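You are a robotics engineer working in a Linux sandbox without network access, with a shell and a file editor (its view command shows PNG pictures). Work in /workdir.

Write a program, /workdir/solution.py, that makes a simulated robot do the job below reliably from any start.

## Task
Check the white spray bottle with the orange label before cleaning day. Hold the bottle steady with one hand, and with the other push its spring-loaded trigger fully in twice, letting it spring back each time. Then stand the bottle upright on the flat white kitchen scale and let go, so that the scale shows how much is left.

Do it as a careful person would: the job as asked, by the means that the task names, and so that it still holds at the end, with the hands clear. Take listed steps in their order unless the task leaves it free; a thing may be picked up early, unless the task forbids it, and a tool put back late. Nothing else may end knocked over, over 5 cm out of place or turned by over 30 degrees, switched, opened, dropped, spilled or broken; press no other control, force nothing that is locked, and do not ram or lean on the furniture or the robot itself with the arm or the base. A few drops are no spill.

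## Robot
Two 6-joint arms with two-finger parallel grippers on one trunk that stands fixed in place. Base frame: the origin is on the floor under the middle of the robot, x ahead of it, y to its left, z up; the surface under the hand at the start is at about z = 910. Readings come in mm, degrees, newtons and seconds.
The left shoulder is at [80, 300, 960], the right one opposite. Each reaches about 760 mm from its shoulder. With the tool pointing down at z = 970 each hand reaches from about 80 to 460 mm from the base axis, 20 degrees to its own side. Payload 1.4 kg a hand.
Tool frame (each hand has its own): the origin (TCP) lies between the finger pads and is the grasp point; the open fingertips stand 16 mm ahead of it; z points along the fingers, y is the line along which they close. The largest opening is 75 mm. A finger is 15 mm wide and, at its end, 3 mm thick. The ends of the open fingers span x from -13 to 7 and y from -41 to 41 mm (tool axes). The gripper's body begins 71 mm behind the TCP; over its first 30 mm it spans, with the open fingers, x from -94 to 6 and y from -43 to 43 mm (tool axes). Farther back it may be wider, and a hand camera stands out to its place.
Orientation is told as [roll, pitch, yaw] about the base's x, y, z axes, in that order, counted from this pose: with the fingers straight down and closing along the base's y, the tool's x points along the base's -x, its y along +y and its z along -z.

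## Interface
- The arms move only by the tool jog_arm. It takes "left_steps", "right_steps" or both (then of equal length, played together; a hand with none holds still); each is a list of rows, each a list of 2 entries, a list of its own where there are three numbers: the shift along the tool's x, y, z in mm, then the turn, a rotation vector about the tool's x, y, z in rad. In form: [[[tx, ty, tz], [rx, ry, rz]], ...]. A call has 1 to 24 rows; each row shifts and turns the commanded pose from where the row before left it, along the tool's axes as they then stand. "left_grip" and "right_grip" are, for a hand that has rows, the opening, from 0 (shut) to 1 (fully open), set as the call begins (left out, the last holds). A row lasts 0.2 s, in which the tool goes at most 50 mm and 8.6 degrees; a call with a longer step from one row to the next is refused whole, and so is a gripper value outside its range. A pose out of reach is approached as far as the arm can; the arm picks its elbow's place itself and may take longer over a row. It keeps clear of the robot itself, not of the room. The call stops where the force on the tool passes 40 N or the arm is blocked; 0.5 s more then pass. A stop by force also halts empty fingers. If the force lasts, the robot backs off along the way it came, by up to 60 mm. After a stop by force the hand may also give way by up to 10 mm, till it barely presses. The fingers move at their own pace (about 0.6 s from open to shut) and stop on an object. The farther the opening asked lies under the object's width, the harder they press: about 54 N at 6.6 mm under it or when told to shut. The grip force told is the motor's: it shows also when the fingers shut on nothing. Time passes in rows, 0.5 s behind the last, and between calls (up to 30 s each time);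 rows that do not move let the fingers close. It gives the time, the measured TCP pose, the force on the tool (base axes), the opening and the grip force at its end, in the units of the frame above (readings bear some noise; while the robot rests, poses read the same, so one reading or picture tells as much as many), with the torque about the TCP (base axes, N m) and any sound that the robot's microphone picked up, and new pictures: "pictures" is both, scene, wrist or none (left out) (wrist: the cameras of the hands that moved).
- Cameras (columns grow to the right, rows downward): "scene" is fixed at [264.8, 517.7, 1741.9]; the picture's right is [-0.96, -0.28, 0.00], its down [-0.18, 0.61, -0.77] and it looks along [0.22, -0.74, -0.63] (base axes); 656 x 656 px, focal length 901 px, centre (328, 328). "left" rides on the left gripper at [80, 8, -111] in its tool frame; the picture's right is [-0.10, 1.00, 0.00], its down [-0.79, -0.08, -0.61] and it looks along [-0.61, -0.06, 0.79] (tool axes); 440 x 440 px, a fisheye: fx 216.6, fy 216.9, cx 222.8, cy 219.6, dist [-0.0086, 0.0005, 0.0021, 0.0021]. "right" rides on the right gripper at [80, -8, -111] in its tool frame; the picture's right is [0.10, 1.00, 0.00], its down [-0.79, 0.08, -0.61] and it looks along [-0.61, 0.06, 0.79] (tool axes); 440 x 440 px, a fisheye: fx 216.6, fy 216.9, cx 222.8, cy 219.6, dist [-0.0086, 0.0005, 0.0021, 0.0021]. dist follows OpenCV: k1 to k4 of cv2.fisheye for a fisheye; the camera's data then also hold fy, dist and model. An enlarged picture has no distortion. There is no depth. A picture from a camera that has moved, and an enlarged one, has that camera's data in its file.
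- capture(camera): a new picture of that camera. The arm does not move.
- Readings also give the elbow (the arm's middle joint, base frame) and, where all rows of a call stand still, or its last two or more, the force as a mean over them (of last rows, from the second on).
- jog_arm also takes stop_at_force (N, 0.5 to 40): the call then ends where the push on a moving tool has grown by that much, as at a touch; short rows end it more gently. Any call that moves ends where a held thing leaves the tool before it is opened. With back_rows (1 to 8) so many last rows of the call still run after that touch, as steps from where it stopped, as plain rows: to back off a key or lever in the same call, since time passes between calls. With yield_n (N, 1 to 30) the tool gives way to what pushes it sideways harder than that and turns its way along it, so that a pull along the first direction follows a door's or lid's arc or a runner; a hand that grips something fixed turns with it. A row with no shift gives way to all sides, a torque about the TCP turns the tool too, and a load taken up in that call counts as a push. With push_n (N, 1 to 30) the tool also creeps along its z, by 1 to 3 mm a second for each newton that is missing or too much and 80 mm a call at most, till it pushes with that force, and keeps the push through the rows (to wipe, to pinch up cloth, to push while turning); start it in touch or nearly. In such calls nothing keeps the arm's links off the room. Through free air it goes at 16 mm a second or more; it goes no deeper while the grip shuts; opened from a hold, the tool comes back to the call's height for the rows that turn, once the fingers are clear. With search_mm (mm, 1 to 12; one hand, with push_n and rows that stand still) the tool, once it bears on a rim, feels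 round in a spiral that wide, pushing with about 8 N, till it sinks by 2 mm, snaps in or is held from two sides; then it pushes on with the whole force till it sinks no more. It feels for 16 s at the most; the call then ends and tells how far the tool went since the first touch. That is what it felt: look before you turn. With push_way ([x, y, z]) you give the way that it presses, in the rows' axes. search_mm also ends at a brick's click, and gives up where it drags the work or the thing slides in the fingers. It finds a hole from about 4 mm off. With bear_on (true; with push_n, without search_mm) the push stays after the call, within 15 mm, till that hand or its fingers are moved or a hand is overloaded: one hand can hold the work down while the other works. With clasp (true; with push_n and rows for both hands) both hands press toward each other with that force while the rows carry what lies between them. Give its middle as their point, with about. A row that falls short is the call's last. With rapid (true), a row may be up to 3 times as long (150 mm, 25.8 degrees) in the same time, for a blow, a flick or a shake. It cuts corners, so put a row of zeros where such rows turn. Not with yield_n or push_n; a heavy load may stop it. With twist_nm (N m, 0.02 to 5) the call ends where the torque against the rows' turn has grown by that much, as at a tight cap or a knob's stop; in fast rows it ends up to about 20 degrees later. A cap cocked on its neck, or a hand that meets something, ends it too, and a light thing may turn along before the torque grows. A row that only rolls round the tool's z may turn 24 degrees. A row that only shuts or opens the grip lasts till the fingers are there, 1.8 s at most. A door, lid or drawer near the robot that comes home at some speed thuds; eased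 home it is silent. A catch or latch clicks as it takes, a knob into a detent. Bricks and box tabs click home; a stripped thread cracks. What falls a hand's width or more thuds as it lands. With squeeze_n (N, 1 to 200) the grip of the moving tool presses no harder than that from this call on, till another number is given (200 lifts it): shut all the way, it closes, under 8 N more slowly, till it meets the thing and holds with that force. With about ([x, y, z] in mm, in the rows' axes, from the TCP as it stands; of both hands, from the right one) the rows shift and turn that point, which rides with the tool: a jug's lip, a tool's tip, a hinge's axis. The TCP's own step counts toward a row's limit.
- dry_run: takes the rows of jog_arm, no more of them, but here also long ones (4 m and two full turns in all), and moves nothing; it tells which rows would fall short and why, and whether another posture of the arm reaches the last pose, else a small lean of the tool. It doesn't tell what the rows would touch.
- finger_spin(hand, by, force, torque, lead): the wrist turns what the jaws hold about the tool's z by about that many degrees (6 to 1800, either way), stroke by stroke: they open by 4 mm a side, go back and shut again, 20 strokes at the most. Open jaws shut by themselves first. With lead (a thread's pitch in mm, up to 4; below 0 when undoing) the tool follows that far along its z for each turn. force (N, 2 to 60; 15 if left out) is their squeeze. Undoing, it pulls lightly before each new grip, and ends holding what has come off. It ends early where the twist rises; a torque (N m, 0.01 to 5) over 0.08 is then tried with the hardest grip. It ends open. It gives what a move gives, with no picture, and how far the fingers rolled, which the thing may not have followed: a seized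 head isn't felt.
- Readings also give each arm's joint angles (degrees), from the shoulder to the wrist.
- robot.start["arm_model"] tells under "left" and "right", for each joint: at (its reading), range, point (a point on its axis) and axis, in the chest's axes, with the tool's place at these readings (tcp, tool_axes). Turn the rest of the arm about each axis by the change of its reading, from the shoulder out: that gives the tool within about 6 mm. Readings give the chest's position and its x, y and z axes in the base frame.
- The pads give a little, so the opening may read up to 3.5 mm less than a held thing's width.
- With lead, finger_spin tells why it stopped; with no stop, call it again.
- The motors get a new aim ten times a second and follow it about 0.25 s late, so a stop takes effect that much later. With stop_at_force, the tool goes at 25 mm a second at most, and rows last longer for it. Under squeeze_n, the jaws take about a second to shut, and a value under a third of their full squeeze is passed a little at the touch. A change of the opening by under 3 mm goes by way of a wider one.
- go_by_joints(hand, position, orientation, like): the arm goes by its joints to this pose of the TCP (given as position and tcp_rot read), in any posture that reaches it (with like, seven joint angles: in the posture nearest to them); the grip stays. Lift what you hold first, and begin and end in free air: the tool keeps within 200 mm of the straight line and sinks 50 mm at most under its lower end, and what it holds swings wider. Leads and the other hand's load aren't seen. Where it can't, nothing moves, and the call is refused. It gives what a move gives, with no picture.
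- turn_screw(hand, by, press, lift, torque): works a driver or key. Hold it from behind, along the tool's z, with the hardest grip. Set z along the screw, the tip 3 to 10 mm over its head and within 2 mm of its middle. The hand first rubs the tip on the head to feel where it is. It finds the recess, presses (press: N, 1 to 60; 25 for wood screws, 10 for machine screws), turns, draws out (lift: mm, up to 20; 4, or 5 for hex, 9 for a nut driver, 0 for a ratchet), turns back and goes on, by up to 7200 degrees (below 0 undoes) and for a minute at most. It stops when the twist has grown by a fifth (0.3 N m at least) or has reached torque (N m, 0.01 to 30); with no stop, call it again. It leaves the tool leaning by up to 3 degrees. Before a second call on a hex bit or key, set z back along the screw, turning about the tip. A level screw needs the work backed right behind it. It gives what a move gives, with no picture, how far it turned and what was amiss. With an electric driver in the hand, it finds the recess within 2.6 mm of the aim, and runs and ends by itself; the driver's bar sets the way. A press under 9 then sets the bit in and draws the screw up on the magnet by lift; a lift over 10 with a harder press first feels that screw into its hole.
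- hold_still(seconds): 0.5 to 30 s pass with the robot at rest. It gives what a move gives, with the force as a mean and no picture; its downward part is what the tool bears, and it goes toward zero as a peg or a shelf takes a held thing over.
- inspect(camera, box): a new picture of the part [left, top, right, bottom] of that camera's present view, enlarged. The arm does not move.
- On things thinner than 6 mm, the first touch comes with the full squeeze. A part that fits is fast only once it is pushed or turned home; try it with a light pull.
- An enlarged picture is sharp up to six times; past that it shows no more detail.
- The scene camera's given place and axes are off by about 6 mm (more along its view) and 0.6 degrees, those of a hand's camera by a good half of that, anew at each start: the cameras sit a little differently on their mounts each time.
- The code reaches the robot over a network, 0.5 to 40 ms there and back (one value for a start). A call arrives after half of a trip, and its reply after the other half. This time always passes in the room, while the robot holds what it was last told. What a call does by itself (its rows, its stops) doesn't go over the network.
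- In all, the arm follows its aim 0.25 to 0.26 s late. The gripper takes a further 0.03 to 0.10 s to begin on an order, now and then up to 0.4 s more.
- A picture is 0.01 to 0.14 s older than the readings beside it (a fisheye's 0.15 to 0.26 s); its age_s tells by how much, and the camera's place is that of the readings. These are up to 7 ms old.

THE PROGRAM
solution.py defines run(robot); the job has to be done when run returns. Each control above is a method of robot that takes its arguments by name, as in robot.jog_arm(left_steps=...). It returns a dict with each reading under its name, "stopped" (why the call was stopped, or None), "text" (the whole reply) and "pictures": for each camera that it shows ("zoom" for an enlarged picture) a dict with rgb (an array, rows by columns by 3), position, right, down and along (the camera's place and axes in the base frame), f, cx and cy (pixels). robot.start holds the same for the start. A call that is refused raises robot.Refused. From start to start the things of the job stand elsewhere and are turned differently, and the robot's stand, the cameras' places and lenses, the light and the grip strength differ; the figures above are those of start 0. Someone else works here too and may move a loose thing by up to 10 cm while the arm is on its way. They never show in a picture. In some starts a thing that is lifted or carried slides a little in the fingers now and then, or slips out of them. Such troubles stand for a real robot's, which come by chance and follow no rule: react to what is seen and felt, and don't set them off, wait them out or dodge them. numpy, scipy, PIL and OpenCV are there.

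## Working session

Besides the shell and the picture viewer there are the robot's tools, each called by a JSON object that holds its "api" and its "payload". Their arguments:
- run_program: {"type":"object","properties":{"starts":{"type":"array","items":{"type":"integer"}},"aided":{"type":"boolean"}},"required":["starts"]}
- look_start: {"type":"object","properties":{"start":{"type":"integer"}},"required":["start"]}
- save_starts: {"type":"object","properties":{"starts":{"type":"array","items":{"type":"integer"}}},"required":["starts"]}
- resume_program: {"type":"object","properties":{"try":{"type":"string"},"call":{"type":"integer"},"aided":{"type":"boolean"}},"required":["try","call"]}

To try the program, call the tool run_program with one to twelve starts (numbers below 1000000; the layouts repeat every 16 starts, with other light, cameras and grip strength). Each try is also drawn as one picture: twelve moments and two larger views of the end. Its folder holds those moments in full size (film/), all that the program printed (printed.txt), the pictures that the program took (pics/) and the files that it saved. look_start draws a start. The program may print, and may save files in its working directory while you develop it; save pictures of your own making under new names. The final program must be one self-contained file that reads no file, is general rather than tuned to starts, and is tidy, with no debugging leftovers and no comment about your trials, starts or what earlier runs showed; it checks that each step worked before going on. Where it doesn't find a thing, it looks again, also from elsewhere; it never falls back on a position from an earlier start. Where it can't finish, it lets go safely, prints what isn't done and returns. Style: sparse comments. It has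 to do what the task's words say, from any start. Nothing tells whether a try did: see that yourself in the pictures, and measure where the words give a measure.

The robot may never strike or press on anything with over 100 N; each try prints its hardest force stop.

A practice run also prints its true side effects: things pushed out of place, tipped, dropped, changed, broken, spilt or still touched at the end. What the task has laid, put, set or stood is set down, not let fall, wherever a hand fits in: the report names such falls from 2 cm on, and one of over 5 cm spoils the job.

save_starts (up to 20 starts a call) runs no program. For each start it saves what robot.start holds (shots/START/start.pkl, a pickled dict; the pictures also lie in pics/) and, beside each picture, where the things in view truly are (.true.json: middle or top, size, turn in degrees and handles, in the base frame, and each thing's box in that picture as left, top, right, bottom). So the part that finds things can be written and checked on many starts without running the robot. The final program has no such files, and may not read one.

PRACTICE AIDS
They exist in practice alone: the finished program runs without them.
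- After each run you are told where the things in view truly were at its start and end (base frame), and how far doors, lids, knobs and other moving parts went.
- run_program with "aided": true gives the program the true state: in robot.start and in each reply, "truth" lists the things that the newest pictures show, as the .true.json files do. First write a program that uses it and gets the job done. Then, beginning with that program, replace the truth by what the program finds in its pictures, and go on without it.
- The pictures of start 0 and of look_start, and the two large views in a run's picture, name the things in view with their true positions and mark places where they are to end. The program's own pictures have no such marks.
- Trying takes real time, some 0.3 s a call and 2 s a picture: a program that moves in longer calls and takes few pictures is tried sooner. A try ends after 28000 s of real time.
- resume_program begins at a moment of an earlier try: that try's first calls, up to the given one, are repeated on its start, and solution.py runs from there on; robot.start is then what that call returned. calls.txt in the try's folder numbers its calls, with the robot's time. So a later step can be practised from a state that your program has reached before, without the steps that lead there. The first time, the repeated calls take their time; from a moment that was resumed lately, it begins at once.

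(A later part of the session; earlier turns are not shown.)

```bash
cd /workdir; cat > dev/base.py <<'E'
import numpy as np
import cv2
from scipy.spatial.transform import Rotation as Rot

np.set_printoptions(precision=1, suppress=True, linewidth=170)
SIDE = {"left": 1.0, "right": -1.0}
DOWN = np.diag([-1.0, 1.0, -1.0])
LEVEL = np.array([[0.0, 0, 1], [0, 1, 0], [-1, 0, 0]])


def rot(axis, deg):
    c, s = np.cos(np.radians(deg)), np.sin(np.radians(deg))
    return np.array({"x": [[1, 0, 0], [0, c, -s], [0, s, c]],
                     "y": [[c, 0, s], [0, 1, 0], [-s, 0, c]],
                     "z": [[c, -s, 0], [s, c, 0], [0, 0, 1]]}[axis])


def pose(p, R=None):
    T = np.eye(4)
    T[:3, 3] = p
    if R is not None:
        T[:3, :3] = R
    return T


def inv(T):
    return pose(-T[:3, :3].T @ T[:3, 3], T[:3, :3].T)


def facing(azimuth, dip=0.0, roll=0.0):
    return rot("z", azimuth) @ rot("y", dip) @ rot("x", roll) @ LEVEL


def wrap(a):
    return (a + 180.0) % 360.0 - 180.0


def fk(hand, q):
    R = rot("z", q[0])
    p = np.array([60.0, 300 * SIDE[hand], 960]) + R @ [20, 0, 0]
    R = R @ rot("y", q[1]); p = p + R @ [0, 0, 264]
    R = R @ rot("y", q[2] - 90); p = p + R @ [245, 0, 60]
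    R = R @ rot("y", q[3]); p = p + R @ [74, 0, 0]
    R = R @ rot("z", q[4]) @ rot("x", q[5])
    return pose(p + R @ [166.3, 0, -44], R @ LEVEL)


def ik(hand, T):
    R = T[:3, :3]
    w = T[:3, 3] - R @ [44, 0, 166.3] - [60, 300 * SIDE[hand], 960]
    q0 = np.degrees(np.arctan2(w[1], w[0]))
    z = rot("z", -q0) @ R[:, 2]
    q4 = np.degrees(np.arcsin(np.clip(z[1], -1, 1)))
    dip = np.degrees(np.arctan2(-z[2], z[0]))
    rest = (rot("z", q0) @ rot("y", dip) @ rot("z", q4)).T @ R @ LEVEL.T
    q5 = np.degrees(np.arctan2(rest[2, 1], rest[1, 1]))
    r, _, h = rot("z", -q0) @ w - [20, 0, 0] - rot("y", dip) @ [74, 0, 0]
    a, b, d = 264.0, np.hypot(245, 60), np.hypot(r, h)
    if not 60 < d < a + b:
        return None
    bend = np.degrees(np.arccos((d * d - a * a - b * b) / (2 * a * b)))
    q1 = np.degrees(np.arctan2(r, h) - np.arccos((a * a + d * d - b * b) / (2 * a * d)))
    q2 = bend + np.degrees(np.arctan2(60, 245))
    return np.array([q0, q1, q2, wrap(dip - q1 - q2 + 90), q4, q5])


def read(r, hand):
    return pose(r[hand + "_position"], Rot.from_euler("xyz", r[hand + "_tcp_rot"], degrees=True).as_matrix() @ DOWN)


def diff(A, B):
    return B[:3, 3] - A[:3, 3], np.degrees(Rot.from_matrix(B[:3, :3] @ A[:3, :3].T).as_rotvec())


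def line(A, B, mm=30, deg=6):
    d, w = diff(A, B)
    n = max(1, int(np.ceil(max(np.linalg.norm(d) / mm, np.linalg.norm(w) / deg))))
    return [pose(A[:3, 3] + d * k / n, Rot.from_rotvec(np.radians(w) * k / n).as_matrix() @ A[:3, :3]) for k in range(1, n + 1)]


def rows(A, path):
    out = []
    for B in path:
        D = inv(A) @ B
        out.append([D[:3, 3].tolist(), Rot.from_matrix(D[:3, :3]).as_rotvec().tolist()])
        A = B
    return out


def thing(r, name):
    for t in r.get("truth") or []:
        if t["name"] == name:
            return t
E
cat > dev/e1.py <<'E'

import pickle
def run(robot):
    r = robot.start
    print(type(r["truth"]), str(r["truth"])[:600])
    c = r["pictures"]["scene"]
    tr = r["truth"]
    if isinstance(tr, dict):
        print(tr.keys()); return
    b = thing(r, "spray bottle"); t = thing(r, "spray bottle trigger")
    out = []
    for z, size in ((1045, 330), (1135, 150)):
        d = np.array(b["centre"][:2] + [z]) - c["position"]
        Z = d @ c["along"]; u = c["cx"] + c["f"] * (d @ c["right"]) / Z; v = c["cy"] + c["f"] * (d @ c["down"]) / Z
        h = c["f"] * size / 2 / Z
        z = robot.inspect(camera="scene", box=[int(u - h), int(v - h), int(u + h), int(v + h)])
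        out.append(z["pictures"]["zoom"])
        print(z["text"][:300], {k: (v if k != "rgb" else v.shape) for k, v in out[-1].items()})
    pickle.dump((out, b, t), open("z.pkl", "wb"))
E
cat dev/base.py dev/e1.py > solution.py
python3 - <<'E'
import sys; sys.path.insert(0,'/workdir/dev')
from base import *
import pickle
s=pickle.load(open('/workdir/shots/2/start.pkl','rb'))
for h in SIDE: q=ik(h,read(s,h)); print(q,s[h+'_joint angles'],diff(fk(h,q),read(s,h)))
import importlib.util
for m in ['matplotlib','numba','torch','sklearn','skimage']:
    print(m, importlib.util.find_spec(m) is not None)
E
```

```text
[36.2  1.3 90.7 87.3  0.5 36. ] [-36.2, 1.3, 0.0, 90.7, 87.3, 90.5, -36.0] (array([ 0., -0.,  0.]), array([ 0., -0.,  0.]))
[-0.  21.  68.7 61.6  0.4 -0.3] [0.0, 21.0, 0.0, 68.6, 61.6, 89.6, -0.3] (array([ 0.,  0., -0.]), array([ 0.,  0., -0.]))
matplotlib False
numba False
torch False
sklearn False
skimage False
```

{"api": "run_program", "payload": {"starts": [12,13], "aided": true}}

```text
start 12: the program ran to its end; ended at 0 s after 2 calls; force stops 0; side effects: none; picture: runs/002_start12/film.png
truly, at the start (base frame, mm): spray bottle middle [511.0, 40.0, 1045.0], turned -163.0 degrees; spray bottle trigger middle [546.0, 51.0, 1135.0], turned to -0.0 degrees (shut 0.0, open 20.0); kitchen scale pan top [528.0, -226.0, 928.0], turned -90.0 degrees; kitchen scale tare button middle [424.0, -281.0, 929.0], slid to -0.0 (shut 0.0, open 2.0); kitchen scale middle [510.0, -226.0, 919.0], turned -90.0 degrees; washing machine program dial middle [384.0, -187.0, 776.0], turned to 0.0 degrees (shut 0.0, open 315.0); laundry detergent middle [810.0, -380.0, 1051.0], turned -98.0 degrees; lid middle [810.0, -380.0, 1176.0], turned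 -98.0 degrees; measuring jug middle [750.0, -56.0, 982.0], turned -120.0 degrees; washing machine soap drawer middle [475.0, -6.0, 770.0], slid to 0.0 (shut 0.0, open 200.0)
truly, at the end (base frame, mm): spray bottle middle [511.0, 40.0, 1045.0], turned -163.0 degrees; spray bottle trigger middle [546.0, 51.0, 1135.0], turned to -0.0 degrees (shut 0.0, open 20.0); kitchen scale pan top [528.0, -226.0, 928.0], turned -90.0 degrees; kitchen scale tare button middle [424.0, -281.0, 929.0], slid to -0.0 (shut 0.0, open 2.0); kitchen scale middle [510.0, -226.0, 919.0], turned -90.0 degrees; washing machine program dial middle [384.0, -187.0, 776.0], turned to 0.0 degrees (shut 0.0, open 315.0); laundry detergent middle [810.0, -380.0, 1051.0], turned -98.0 degrees; lid middle [810.0, -380.0, 1176.0], turned -98.0 degrees; measuring jug middle [750.0, -56.0, 982.0], turned -120.0 degrees; washing machine soap drawer middle [475.0, -6.0, 770.0], slid to 0.0 (shut 0.0, open 200.0)
truly, parts that move: spray bottle trigger turns from 0 (shut) to 20 (open) degrees: -0 at the start, -0 to -0 on the way, -0 at the end; kitchen scale tare button slides from 0 (shut) to 2 (open) mm: -0 at the start, -0 to -0 on the way, -0 at the end; washing machine program dial turns from 0 (shut) to 315 (open) degrees: 0 at the start, 0 to 0 on the way, 0 at the end; washing machine soap drawer slides from 0 (shut) to 200 (open) mm: 0 at the start, 0 to 0 on the way, 0 at the end
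<class 'list'> [{'name': 'spray bottle', 'centre': [511.0, 40.0, 1045.0], 'size': [111.0, 58.0, 270.0], 'yaw': -163.0, 'tilt': 0, 'foot_top_z': [910.0, 1180.0]}, {'name': 'spray bottle trigger', 'centre': [546.0, 51.0, 1135.0], 'handles': [[553.0, 53.0, 1130.0]], 'moves': 'turns', 'axis': [-0.3, 0.95, 0.0], 'pivot': [542.0, 50.0, 1158.0], 'now': -0.0, 'shut_open': [0.0, 20.0]}, {'name': 'kitchen scale pan', 'top': [528.0, -226.0, 928.0], 'size': [146.0, 140.0], 'yaw': -90.0}, {'name': 'kitchen scale tare button', 'centre': [424.0, -281.0, 929.0], 'handles': [[424.0, -281.0, 931.0]], 'moves': 'slides', 'axis'
2.19 times; it has an f, cx and cy of its own {'position': array([ 205.9,  732.3, 1719.6]), 'right': array([-1. , -0.3,  0. ]), 'down': array([-0.1,  0.5, -0.8]), 'along': array([ 0.2, -0.8, -0.5]), 'f': 1970.6, 'cx': 555.4, 'cy': -3.3, 'age_s': 0.046, 'rgb': (656, 656, 3)}
4.59 times; it has an f, cx and cy of its own {'position': array([ 205.9,  732.3, 1719.6]), 'right': array([-1. , -0.3,  0. ]), 'down': array([-0.1,  0.5, -0.8]), 'along': array([ 0.2, -0.8, -0.5]), 'f': 4134.1, 'cx': 830.3, 'cy': -68.8, 'age_s': 0.033, 'rgb': (656, 656, 3)}

start 13: the program ran to its end; ended at 0 s after 2 calls; force stops 0; side effects: none; picture: runs/002_start13/film.png
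truly, at the start (base frame, mm): spray bottle middle [583.0, 35.0, 1045.0], turned 35.0 degrees; spray bottle trigger middle [553.0, 13.0, 1135.0], turned to -0.0 degrees (shut 0.0, open 20.0); kitchen scale pan top [578.0, -256.0, 928.0], turned -90.0 degrees; kitchen scale tare button middle [474.0, -311.0, 929.0], slid to -0.0 (shut 0.0, open 2.0); washing machine power button middle [442.0, -292.0, 760.0], slid to -0.0 (shut 0.0, open 2.0); washing machine start button middle [442.0, -397.0, 760.0], slid to -0.0 (shut 0.0, open 2.0); washing machine program dial middle [434.0, -137.0, 776.0], turned to 0.0 degrees (shut 0.0, open 315.0); kitchen scale middle [560.0, -256.0, 919.0], turned -90.0 degrees; washing machine soap drawer middle [525.0, 44.0, 770.0], slid to 0.0 (shut 0.0, open 200.0)
truly, at the end (base frame, mm): spray bottle middle [583.0, 35.0, 1045.0], turned 35.0 degrees; spray bottle trigger middle [553.0, 13.0, 1135.0], turned to -0.0 degrees (shut 0.0, open 20.0); kitchen scale pan top [578.0, -256.0, 928.0], turned -90.0 degrees; kitchen scale tare button middle [474.0, -311.0, 929.0], slid to -0.0 (shut 0.0, open 2.0); washing machine power button middle [442.0, -292.0, 760.0], slid to -0.0 (shut 0.0, open 2.0); washing machine start button middle [442.0, -397.0, 760.0], slid to -0.0 (shut 0.0, open 2.0); washing machine program dial middle [434.0, -137.0, 776.0], turned to 0.0 degrees (shut 0.0, open 315.0); kitchen scale middle [560.0, -256.0, 919.0], turned -90.0 degrees; washing machine soap drawer middle [525.0, 44.0, 770.0], slid to 0.0 (shut 0.0, open 200.0)
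truly, parts that move: spray bottle trigger turns from 0 (shut) to 20 (open) degrees: -0 at the start, -0 to -0 on the way, -0 at the end; kitchen scale tare button slides from 0 (shut) to 2 (open) mm: -0 at the start, -0 to -0 on the way, -0 at the end; washing machine power button slides from 0 (shut) to 2 (open) mm: -0 at the start, -0 to -0 on the way, -0 at the end; washing machine start button slides from 0 (shut) to 2 (open) mm: -0 at the start, -0 to -0 on the way, -0 at the end; washing machine program dial turns from 0 (shut) to 315 (open) degrees: 0 at the start, 0 to 0 on the way, 0 at the end; washing machine soap drawer slides from 0 (shut) to 200 (open) mm: 0 at the start, 0 to 0 on the way, 0 at the end
<class 'list'> [{'name': 'spray bottle', 'centre': [583.0, 35.0, 1045.0], 'size': [111.0, 58.0, 270.0], 'yaw': 35.0, 'tilt': 0, 'foot_top_z': [910.0, 1180.0]}, {'name': 'spray bottle trigger', 'centre': [553.0, 13.0, 1135.0], 'handles': [[547.0, 9.0, 1130.0]], 'moves': 'turns', 'axis': [0.58, -0.82, 0.0], 'pivot': [556.0, 16.0, 1158.0], 'now': -0.0, 'shut_open': [0.0, 20.0]}, {'name': 'kitchen scale pan', 'top': [578.0, -256.0, 928.0], 'size': [146.0, 140.0], 'yaw': -90.0}, {'name': 'kitchen scale tare button', 'centre': [474.0, -311.0, 929.0], 'handles': [[474.0, -311.0, 931.0]], 'moves': 'slides', 'axis': 
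3.58 times; it has an f, cx and cy of its own {'position': array([ -52.3, 1206.8, 1994.8]), 'right': array([-0.9, -0.4,  0. ]), 'down': array([-0.2,  0.5, -0.8]), 'along': array([ 0.3, -0.8, -0.6]), 'f': 3230.4, 'cx': 638.1, 'cy': 342.3, 'age_s': 0.029, 'rgb': (656, 656, 3)}
7.72 times; it has an f, cx and cy of its own {'position': array([ -52.3, 1206.8, 1994.8]), 'right': array([-0.9, -0.4,  0. ]), 'down': array([-0.2,  0.5, -0.8]), 'along': array([ 0.3, -0.8, -0.6]), 'f': 6954.9, 'cx': 1018.7, 'cy': 679.2, 'age_s': 0.049, 'rgb': (656, 656, 3)}
```

```bash
cd /workdir; ls -R runs/002_start12 | head -40; cat runs/002_start12/calls.txt; cat > dev/mont.py <<'E'
import sys
from PIL import Image
out,cols,size=sys.argv[1],int(sys.argv[2]),int(sys.argv[3]); fs=sys.argv[4:]
im=Image.new('RGB',(cols*size,((len(fs)-1)//cols+1)*size))
for i,f in enumerate(fs):
    a=Image.open(f).convert('RGB'); k=size/max(a.size)
    im.paste(a.resize((int(a.width*k),int(a.height*k)),Image.LANCZOS),((i%cols)*size,(i//cols)*size))
im.save(out)
E
python3 dev/mont.py pics/a.png 2 656 runs/002_start1[23]/pics/*zoom.png
```

```text
runs/002_start12:
calls.txt
film
film.png
pics
printed.txt
solution.py
z.pkl

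runs/002_start12/film:
00_0s.png
01_0s.png
02_0s.png
03_0s.png
04_0s.png
05_0s.png
06_0s.png
07_0s.png
08_0s.png
09_0s.png
10_0s.png
11_0s.png

runs/002_start12/pics:
000_left.json
000_left.png
000_right.json
000_right.png
000_scene.json
000_scene.png
001_zoom.json
001_zoom.png
002_zoom.json
002_zoom.png
1 0.0 s inspect
2 0.1 s inspect
```

View /workdir/pics/a.png

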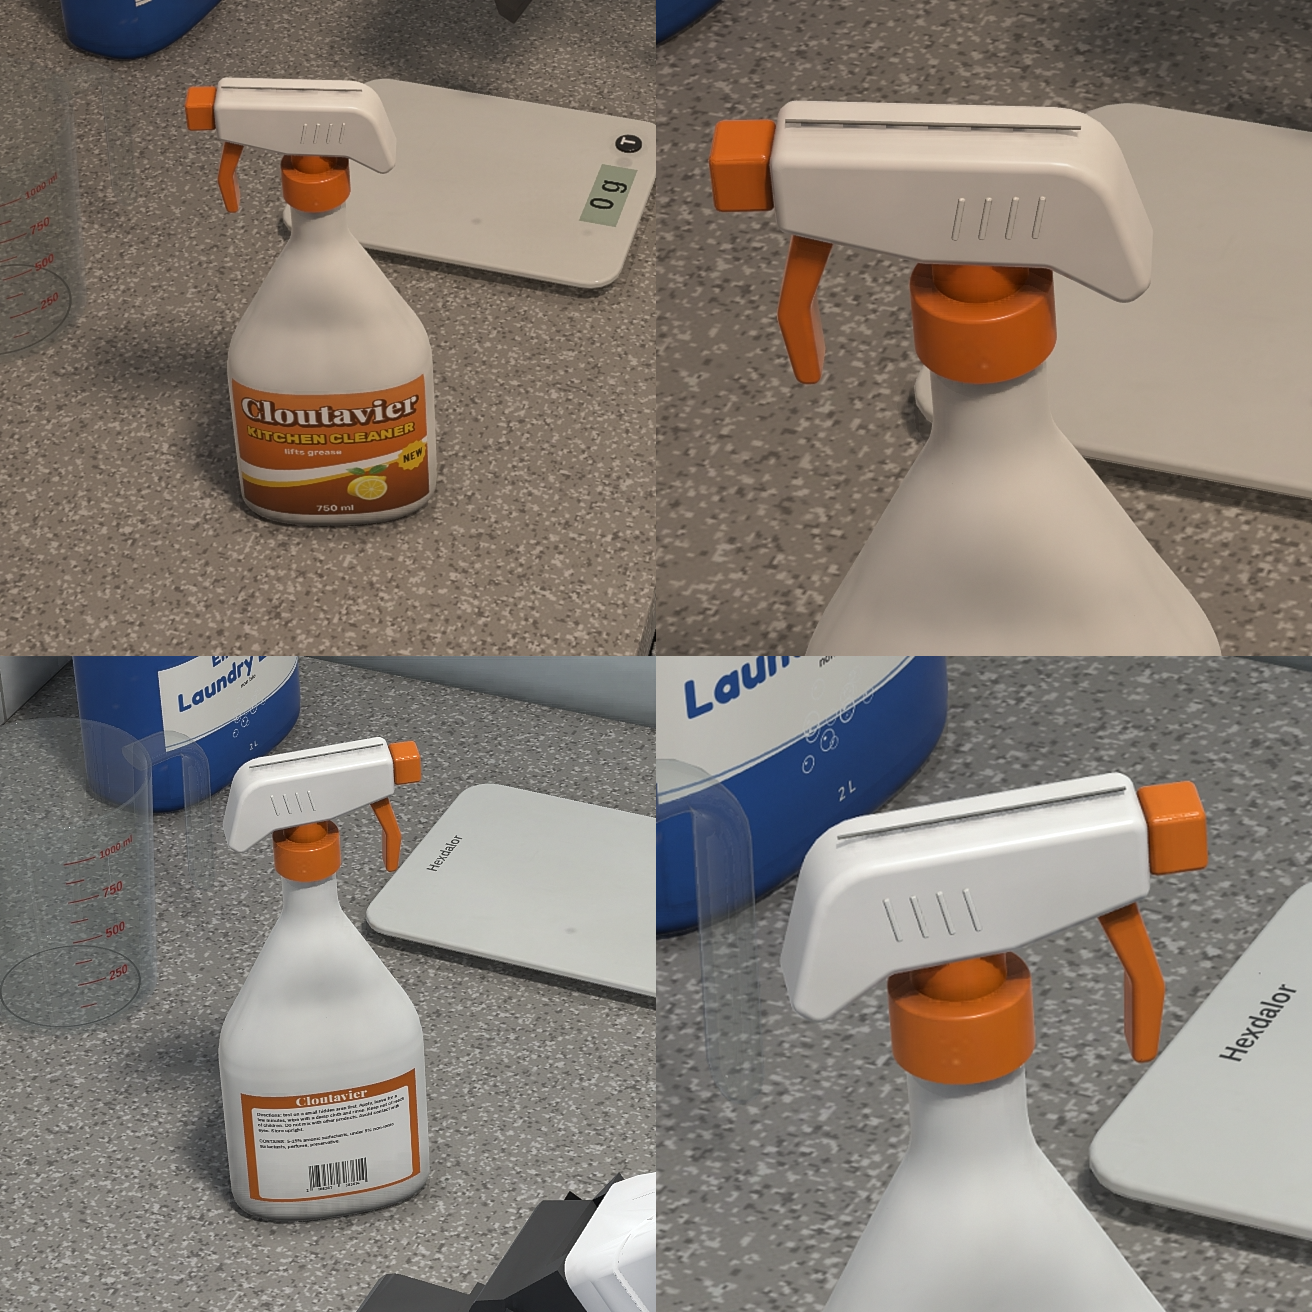

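```bash
cd /workdir; cat > dev/e2.py <<'E'

import pickle
def jpath(hand, A, B):
    a, b = ik(hand, A), ik(hand, B)
    for n in range(2, 100):
        P = [fk(hand, a + (b - a) * k / n) for k in range(n + 1)]
        if all(np.linalg.norm(diff(x, y)[0]) < 35 and np.linalg.norm(diff(x, y)[1]) < 7 for x, y in zip(P, P[1:])):
            return P[1:]

def run(robot):
    r = robot.start
    cmd = {h: read(r, h) for h in SIDE}
    log = []
    def go(h, path, **kw):
        nonlocal r
        for i in range(0, len(path), 24):
            r = robot.jog_arm(**{h + "_steps": rows(cmd[h], path[i:i + 24])}, **kw)
            cmd[h] = path[i:i + 24][-1]
        print(h, r["time_s"], r["stopped"], *diff(cmd[h], read(r, h)), r[h + "_contact_force"], ik(h, read(r, h)) - ik(h, cmd[h]))
        log.append(r)
    go("left", jpath("left", cmd["left"], pose([470, 69, 1130], facing(0, 30))))
    print(r["text"])
    go("left", [cmd["left"]])
    go("left", [cmd["left"]], pictures="both")
    log.append(robot.inspect(camera="left", box=[150, 120, 300, 270]))
    log.append(robot.inspect(camera="left", box=[80, 0, 360, 280]))
    for d in ([0, 0, 2], [0, 0, 2], [0, 0, 2], [0, 0, 5], [0,0,-3], [0,0,-3], [0, 2, 0], [0, 2, 0], [0, 2, 0], [0, -3, 0], [0, -3, 0]):
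        go("left", [pose(d) @ cmd["left"]])
    go("left", jpath("left", cmd["left"], pose([470, 69, 1020], facing(0, 30))), pictures="both")
    log.append(robot.inspect(camera="left", box=[80, 70, 360, 350]))
    go("left", jpath("left", cmd["left"], pose([450, 60, 1120], facing(0, 0))))
    go("right", jpath("right", cmd["right"], pose([400, -40, 1150], facing(90, 30))), pictures="both")
    log.append(robot.inspect(camera="right", box=[80, 50, 360, 330]))
    go("left", jpath("left", cmd["left"], pose([450, 100, 1136], facing(0, 0, 90))), pictures="both")
    log.append(robot.inspect(camera="right", box=[80, 50, 360, 330]))
    go("left", [cmd["left"]]*4, left_grip=0, pictures="wrist")
    log.append(robot.inspect(camera="right", box=[80, 50, 360, 330]))
    pickle.dump(log, open("log.pkl", "wb"))
E
cat dev/base.py dev/e2.py > solution.py
python3 - <<'E'
import sys; sys.path.insert(0,'/workdir/dev')
from base import *
print(ik('left',pose([470, 69, 1130], facing(0, 30))),ik('left',pose([470, 69, 1020], facing(0, 30))),ik('left',pose([450, 60, 1120], facing(0, 0))),ik('right',pose([400, -40, 1150], facing(90, 30))),ik('left',pose([450, 100, 1136], facing(0, 0, 90))))
E
```

```text
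[-38.7  10.7  75.5  40.3  32.8 -21.9] [-38.7   8.7 103.2  14.6  32.8 -21.9] [-47.   -2.4 119.8 -27.5  47.    0. ] [ 22.1  19.2  55.1  72.6  53.4 -50.9] [-47.5   0.1 124.  -34.2  47.5  90. ]
```

{"api": "run_program", "payload": {"starts": [2], "aided": true}}

```text
start 2: the program ran to its end; ended at 25 s after 25 calls; force stops 0; side effects: none; picture: runs/003_start2/film.png
truly, at the start (base frame, mm): spray bottle middle [590.0, 69.0, 1045.0], turned 90.0 degrees; spray bottle trigger middle [590.0, 33.0, 1135.0], turned to -0.0 degrees (shut 0.0, open 20.0); kitchen scale pan top [555.0, -150.0, 928.0], turned -90.0 degrees; kitchen scale tare button middle [451.0, -205.0, 929.0], slid to -0.0 (shut 0.0, open 2.0); kitchen scale middle [537.0, -150.0, 919.0], turned -90.0 degrees; laundry detergent middle [810.0, -330.0, 1051.0], turned -98.0 degrees; washing machine program dial middle [384.0, -137.0, 776.0], turned to 0.0 degrees (shut 0.0, open 315.0); lid middle [810.0, -330.0, 1176.0], turned -98.0 degrees; washing machine soap drawer middle [475.0, 44.0, 770.0], slid to 0.0 (shut 0.0, open 200.0); measuring jug middle [777.0, 20.0, 982.0], turned -120.0 degrees
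truly, at the end (base frame, mm): spray bottle middle [590.0, 69.0, 1045.0], turned 90.0 degrees; spray bottle trigger middle [590.0, 33.0, 1135.0], turned to -0.0 degrees (shut 0.0, open 20.0); kitchen scale pan top [555.0, -150.0, 928.0], turned -90.0 degrees; kitchen scale tare button middle [451.0, -205.0, 929.0], slid to -0.0 (shut 0.0, open 2.0); kitchen scale middle [537.0, -150.0, 919.0], turned -90.0 degrees; measuring jug middle [777.0, 20.0, 982.0], turned -120.0 degrees
truly, parts that move: spray bottle trigger turns from 0 (shut) to 20 (open) degrees: -0 at the start, -0 to -0 on the way, -0 at the end; kitchen scale tare button slides from 0 (shut) to 2 (open) mm: -0 at the start, -0 to -0 on the way, -0 at the end; washing machine program dial turns from 0 (shut) to 315 (open) degrees: 0 at the start, 0 to 0 on the way, 0 at the end; washing machine soap drawer slides from 0 (shut) to 200 (open) mm: 0 at the start, 0 to 0 on the way, 0 at the end; washer inlet tap turns from 0 (shut) to 90 (open) degrees: 90 at the start, 90 to 90 on the way, 90 at the end
sition: [467.4, 71.4, 1131.3]
left_tcp_rot: [0.4, -59.8, -0.6]
left_contact_force: [4.0, -2.7, 3.8]
left_wrist_torque: [0.05, 0.07, -0.02]
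left_gripper_width: 74.9
left_finger_force: 0.1
left_joint angles: [38.6, 10.1, 0.0, 75.9, 40.6, 122.5, 21.5]
left_elbow: [112.3, 257.3, 1221.5]
right_position: [496.1, -299.6, 1035.9]
right_tcp_rot: [0.2, -28.7, 0.3]
right_contact_force: [-0.3, 0.1, 0.1]
right_wrist_torque: [0.01, -0.04, -0.04]
right_gripper_width: 75.1
right_finger_force: 0.1
right_joint angles: [-0.1, 21.0, 0.0, 68.6, 61.6, 89.6, -0.3]
right_elbow: [174.1, -299.3, 1207.7]
left joints allow a turn about the tool's z of: [140.0, -90.0]
chest position: [-0.1, -0.0, 960.1]
chest axes: [[1.0, 0.0, 0.0], [0.0, 1.0, 0.0], [0.0, 0.0, 1.0]]
left 5.1 None [-2.2  2.   1.7] [ 0.1 -0.  -0.2] [1.8, -0.5, 0.7] [ 0.1 -0.6  0.4  0.2 -0.2  0.3]
left 5.8 None [-2.2  2.   1.6] [ 0.1 -0.  -0.2] [0.7, -0.7, 1.2] [ 0.1 -0.6  0.4  0.1 -0.2  0.3]
left 6.6 None [-2.1  2.  -0.5] [ 0.1  0.1 -0.2] [-2.6, 2.4, -2.3] [ 0.1 -0.7  0.9 -0.2 -0.2  0.2]
left 7.4 None [-1.6  1.3 -0.3] [-0.1 -0.2 -0.3] [-1.8, 3.0, -3.3] [ 0.1 -0.8  1.3 -0.8 -0.2  0.3]
left 8.1 None [-0.7  0.4  1.5] [-0.3 -0.4 -0.3] [-4.8, 4.9, -5.7] [ 0.1 -0.7  0.8 -0.8 -0.3  0.3]
left 8.8 None [-0.6  0.3  0.9] [-0.3 -0.5 -0.3] [-2.4, 3.1, -3.2] [ 0.  -0.8  1.2 -1.2 -0.3  0.3]
left 9.6 None [-0.6  0.3  3.7] [-0.3 -0.5 -0.2] [1.2, -0.8, 1.8] [ 0.  -0.5  0.1 -0.4 -0.1  0.2]
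left 10.3 None [-0.9  0.4  0.2] [ 0.1 -0.  -0.3] [1.1, -1.1, 3.3] [ 0.  -0.3  0.4 -0.2 -0.2  0.3]
left 11.1 None [-0.5 -0.8 -1.7] [ 0.3  0.2 -0.2] [1.3, -1.6, 2.6] [-0.1  0.1  0.1  0.   0.   0.1]
left 11.8 None [ 0.1 -1.6 -1.8] [ 0.3  0.2 -0.1] [2.2, -2.8, 2.3] [-0.2  0.4 -0.2  0.1  0.1 -0. ]
left 12.5 None [-0.4 -2.3 -4.8] [0.4 0.4 0. ] [2.5, -3.2, 3.2] [-0.3  0.4  0.3 -0.1  0.3 -0.2]
left 13.3 None [-0.6 -0.1 -4.6] [ 0.4  0.3 -0.1] [-1.5, 1.2, -3.2] [-0.1 -0.1  1.  -0.5  0.   0.1]
left 14.0 None [-0.9  1.1 -0.2] [-0.1 -0.1 -0.3] [-1.5, 1.8, -3.8] [ 0.1 -0.6  0.9 -0.6 -0.3  0.3]
left 15.3 None [ 1.3 -1.  -1. ] [ 0.3  0.3 -0.1] [5.7, -5.0, 2.7] [ 0.   0.6 -0.7  0.5 -0.   0.1]
left 16.9 None [ 3.  -1.1 -1.3] [ 0.1  0.6 -0.3] [4.2, -3.0, 1.8] [ 0.4  0.5 -0.8  1.2 -0.7 -0.5]
right 20.3 None [ 2.8 -1.2 -4.2] [-0.5  0.8 -0.8] [5.8, 0.5, 3.1] [-0.2  0.3  0.3 -0.3 -0.5  0.7]
left 23.4 None [0.3 0.9 3.8] [-0.8 -0.4  0. ] [0.6, 0.8, 3.5] [ 0.1 -0.3 -0.3  0.  -0.1 -0.4]
left 25.2 None [0.3 0.7 3.3] [-0.7 -0.3  0. ] [0.2, 1.1, 1.3] [ 0.1 -0.3 -0.3  0.1 -0.1 -0.4]
```

```bash
cd /workdir; ls runs/003_start2/pics/*.png | xargs -n1 basename | tr '\n' ' '; python3 dev/mont.py pics/a.png 3 520 runs/003_start2/pics/*zoom.png; cat runs/003_start2/pics/*zoom.json | head -c 700
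```

```text
000_left.png 000_right.png 000_scene.png 004_left.png 004_scene.png 005_zoom.png 006_zoom.png 019_left.png 019_scene.png 020_zoom.png 022_right.png 022_scene.png 023_zoom.png 024_left.png 024_scene.png 025_zoom.png 026_left.png 027_zoom.png {"position": [335.9, 79.9, 1118.7], "right": [0.0513, 0.995, 0.0855], "down": [-0.1364, -0.0779, 0.9876], "along": [0.9894, -0.0624, 0.1317], "f": 561.9, "cx": 212.7, "cy": 296.5, "age_s": 0.24}{"position": [335.9, 79.9, 1118.7], "right": [0.0513, 0.995, 0.0855], "down": [-0.1364, -0.0779, 0.9876], "along": [0.9894, -0.0624, 0.1317], "f": 102.6, "cx": 219.8, "cy": 219.8, "age_s": 0.227}{"position": [339.0, 76.2, 1006.9], "right": [0.0485, 0.9948, 0.0896], "down": [-0.1324, -0.0825, 0.9877], "along": [0.99, -0.0598, 0.1278], "f": 230.3, "cx": 226.2, "cy": 241.3, "age_s": 0.22}{"position": [408.5, -177.7, 1132.7], "right": [-0.9968, -0.0372, -0.0706], "down": [-0.0654, -0.1274, 0.9897], "along
```

View /workdir/pics/a.png

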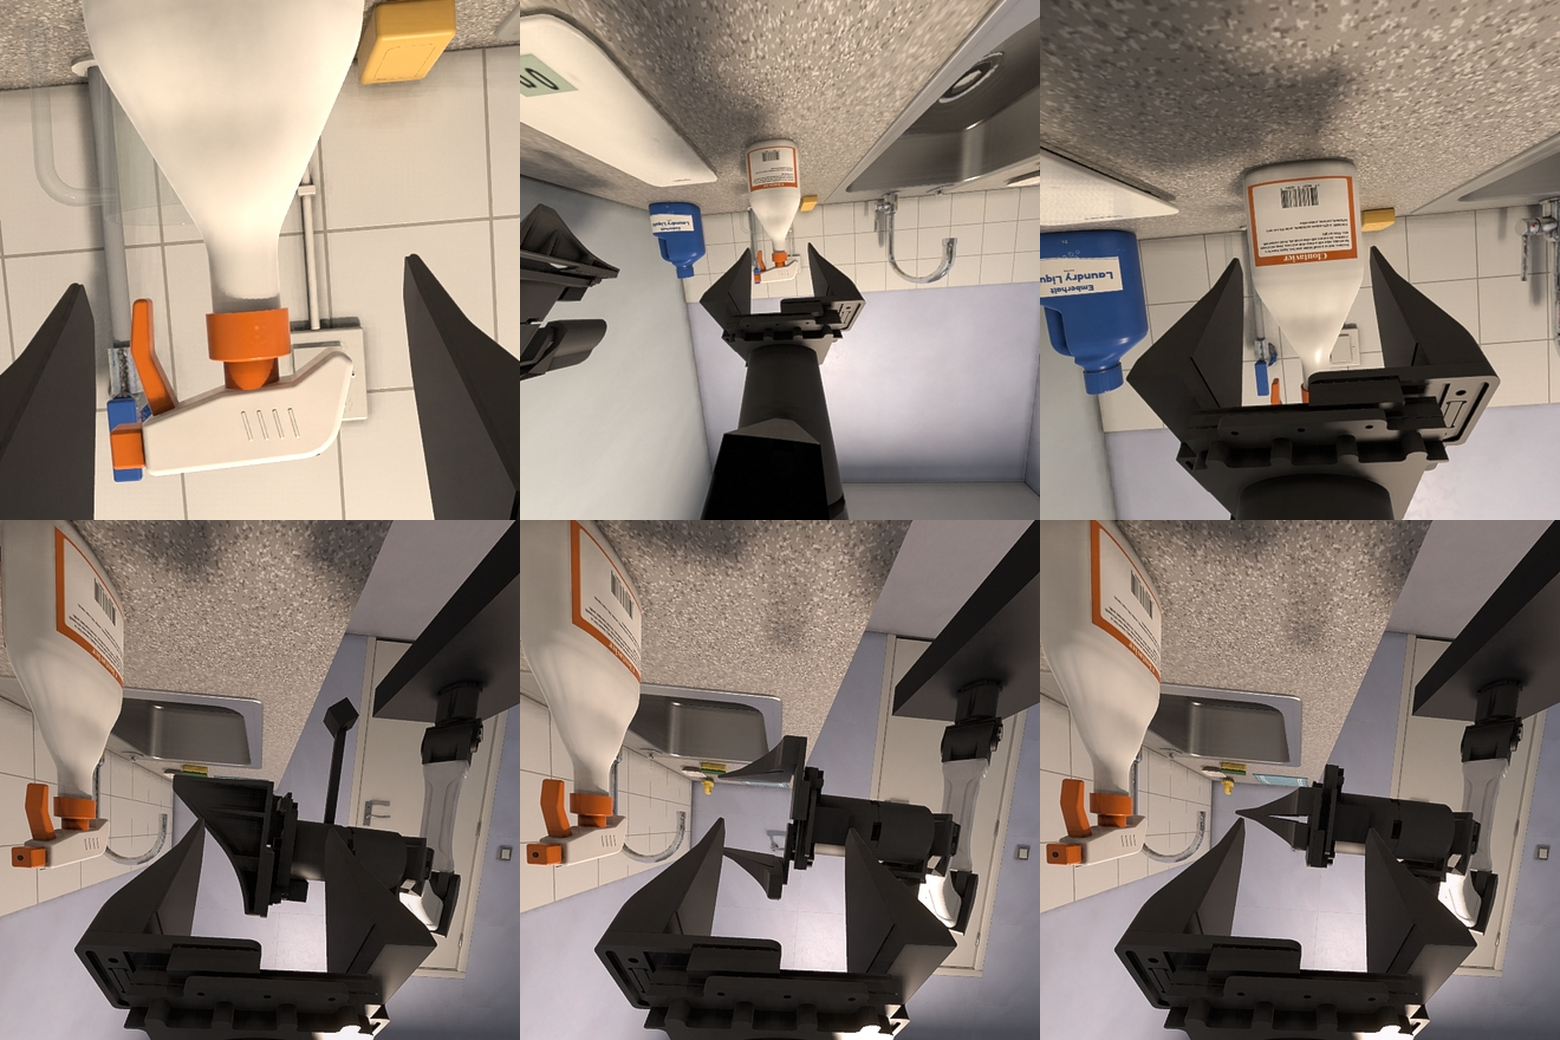

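```bash
cd /workdir; cat > dev/util.py <<'E'
import json, numpy as np, cv2
def load(png):
    c=json.load(open(png[:-4]+'.json'))
    c={k:(np.array(v) if isinstance(v,list) else v) for k,v in c.items()}
    c['rgb']=cv2.imread(png)[...,::-1].copy(); return c
def proj(c,P):
    d=np.asarray(P,float)-c['position']
    x,y,z=d@c['right'],d@c['down'],d@c['along']
    if c.get('model')=='fisheye':
        r=np.hypot(x,y)+1e-9; t=np.arctan2(r,z); k=c['dist']
        s=t*(1+k[0]*t**2+k[1]*t**4+k[2]*t**6+k[3]*t**8)/r
    else: s=1/z
    return np.stack([c['cx']+c['f']*x*s,c['cy']+c.get('fy',c['f'])*y*s],-1)
def rectify(c,o,eu,ev,ur,vr,k,step=10):
    u=np.arange(ur[0],ur[1],1/k);v=np.arange(vr[1],vr[0],-1/k)
    U,V=np.meshgrid(u,v)
    p=proj(c,np.array(o)+U[...,None]*np.array(eu)+V[...,None]*np.array(ev)).astype(np.float32)-.5
    im=cv2.remap(c['rgb'],p[...,0],p[...,1],cv2.INTER_CUBIC)[...,::-1].copy()
    ov=im.copy()
    for a in range(int(np.ceil(ur[0]/step))*step,ur[1],step):
        x=int((a-ur[0])*k);cv2.line(ov,(x,0),(x,9999),(255,0,0),1)
    for a in range(int(np.ceil(vr[0]/step))*step,vr[1],step):
        y=int((vr[1]-a)*k);cv2.line(ov,(0,y),(9999,y),(255,0,0),1)
    im=cv2.addWeighted(im,.75,ov,.25,0)
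    for a in range(int(np.ceil(ur[0]/step))*step,ur[1],step):
        cv2.putText(im,str(a),(int((a-ur[0])*k)-8,12),0,.38,(255,0,0),1)
    for a in range(int(np.ceil(vr[0]/step))*step,vr[1],step):
        cv2.putText(im,str(a),(0,int((vr[1]-a)*k)+4),0,.38,(255,0,0),1)
    return im
E
python3 - <<'E'
import sys; sys.path.insert(0,'/workdir/dev')
from util import *; from base import *
import pickle
a=rectify(load('runs/003_start2/pics/005_zoom.png'),[590,69,910],[0,-1,0],[0,0,1],(-70,80),(110,300),5)
c=load('runs/002_start12/pics/002_zoom.png'); n=rot('z',17.4)[:,0]
b=rectify(c,[511,40,910],n,[0,0,1],(-70,80),(110,300),5)
cv2.imwrite('pics/a.png',np.hstack([a,b]))
log=pickle.load(open('runs/003_start2/log.pkl','rb'))
ims=[]
for f,p in (('023',[453,59,1119]),('025',[450,101,1140]),('027',[450,101,1140])):
    ims.append(rectify(load(f'runs/003_start2/pics/{f}_zoom.png'),np.array(p)+[0,-40*(f=='023'),0],[1,0,0],[0,0,1],(-200,40),(-120,120),2.2,20))
cv2.imwrite('pics/b.png',np.hstack(ims))
E
```

```text
(no output)
```

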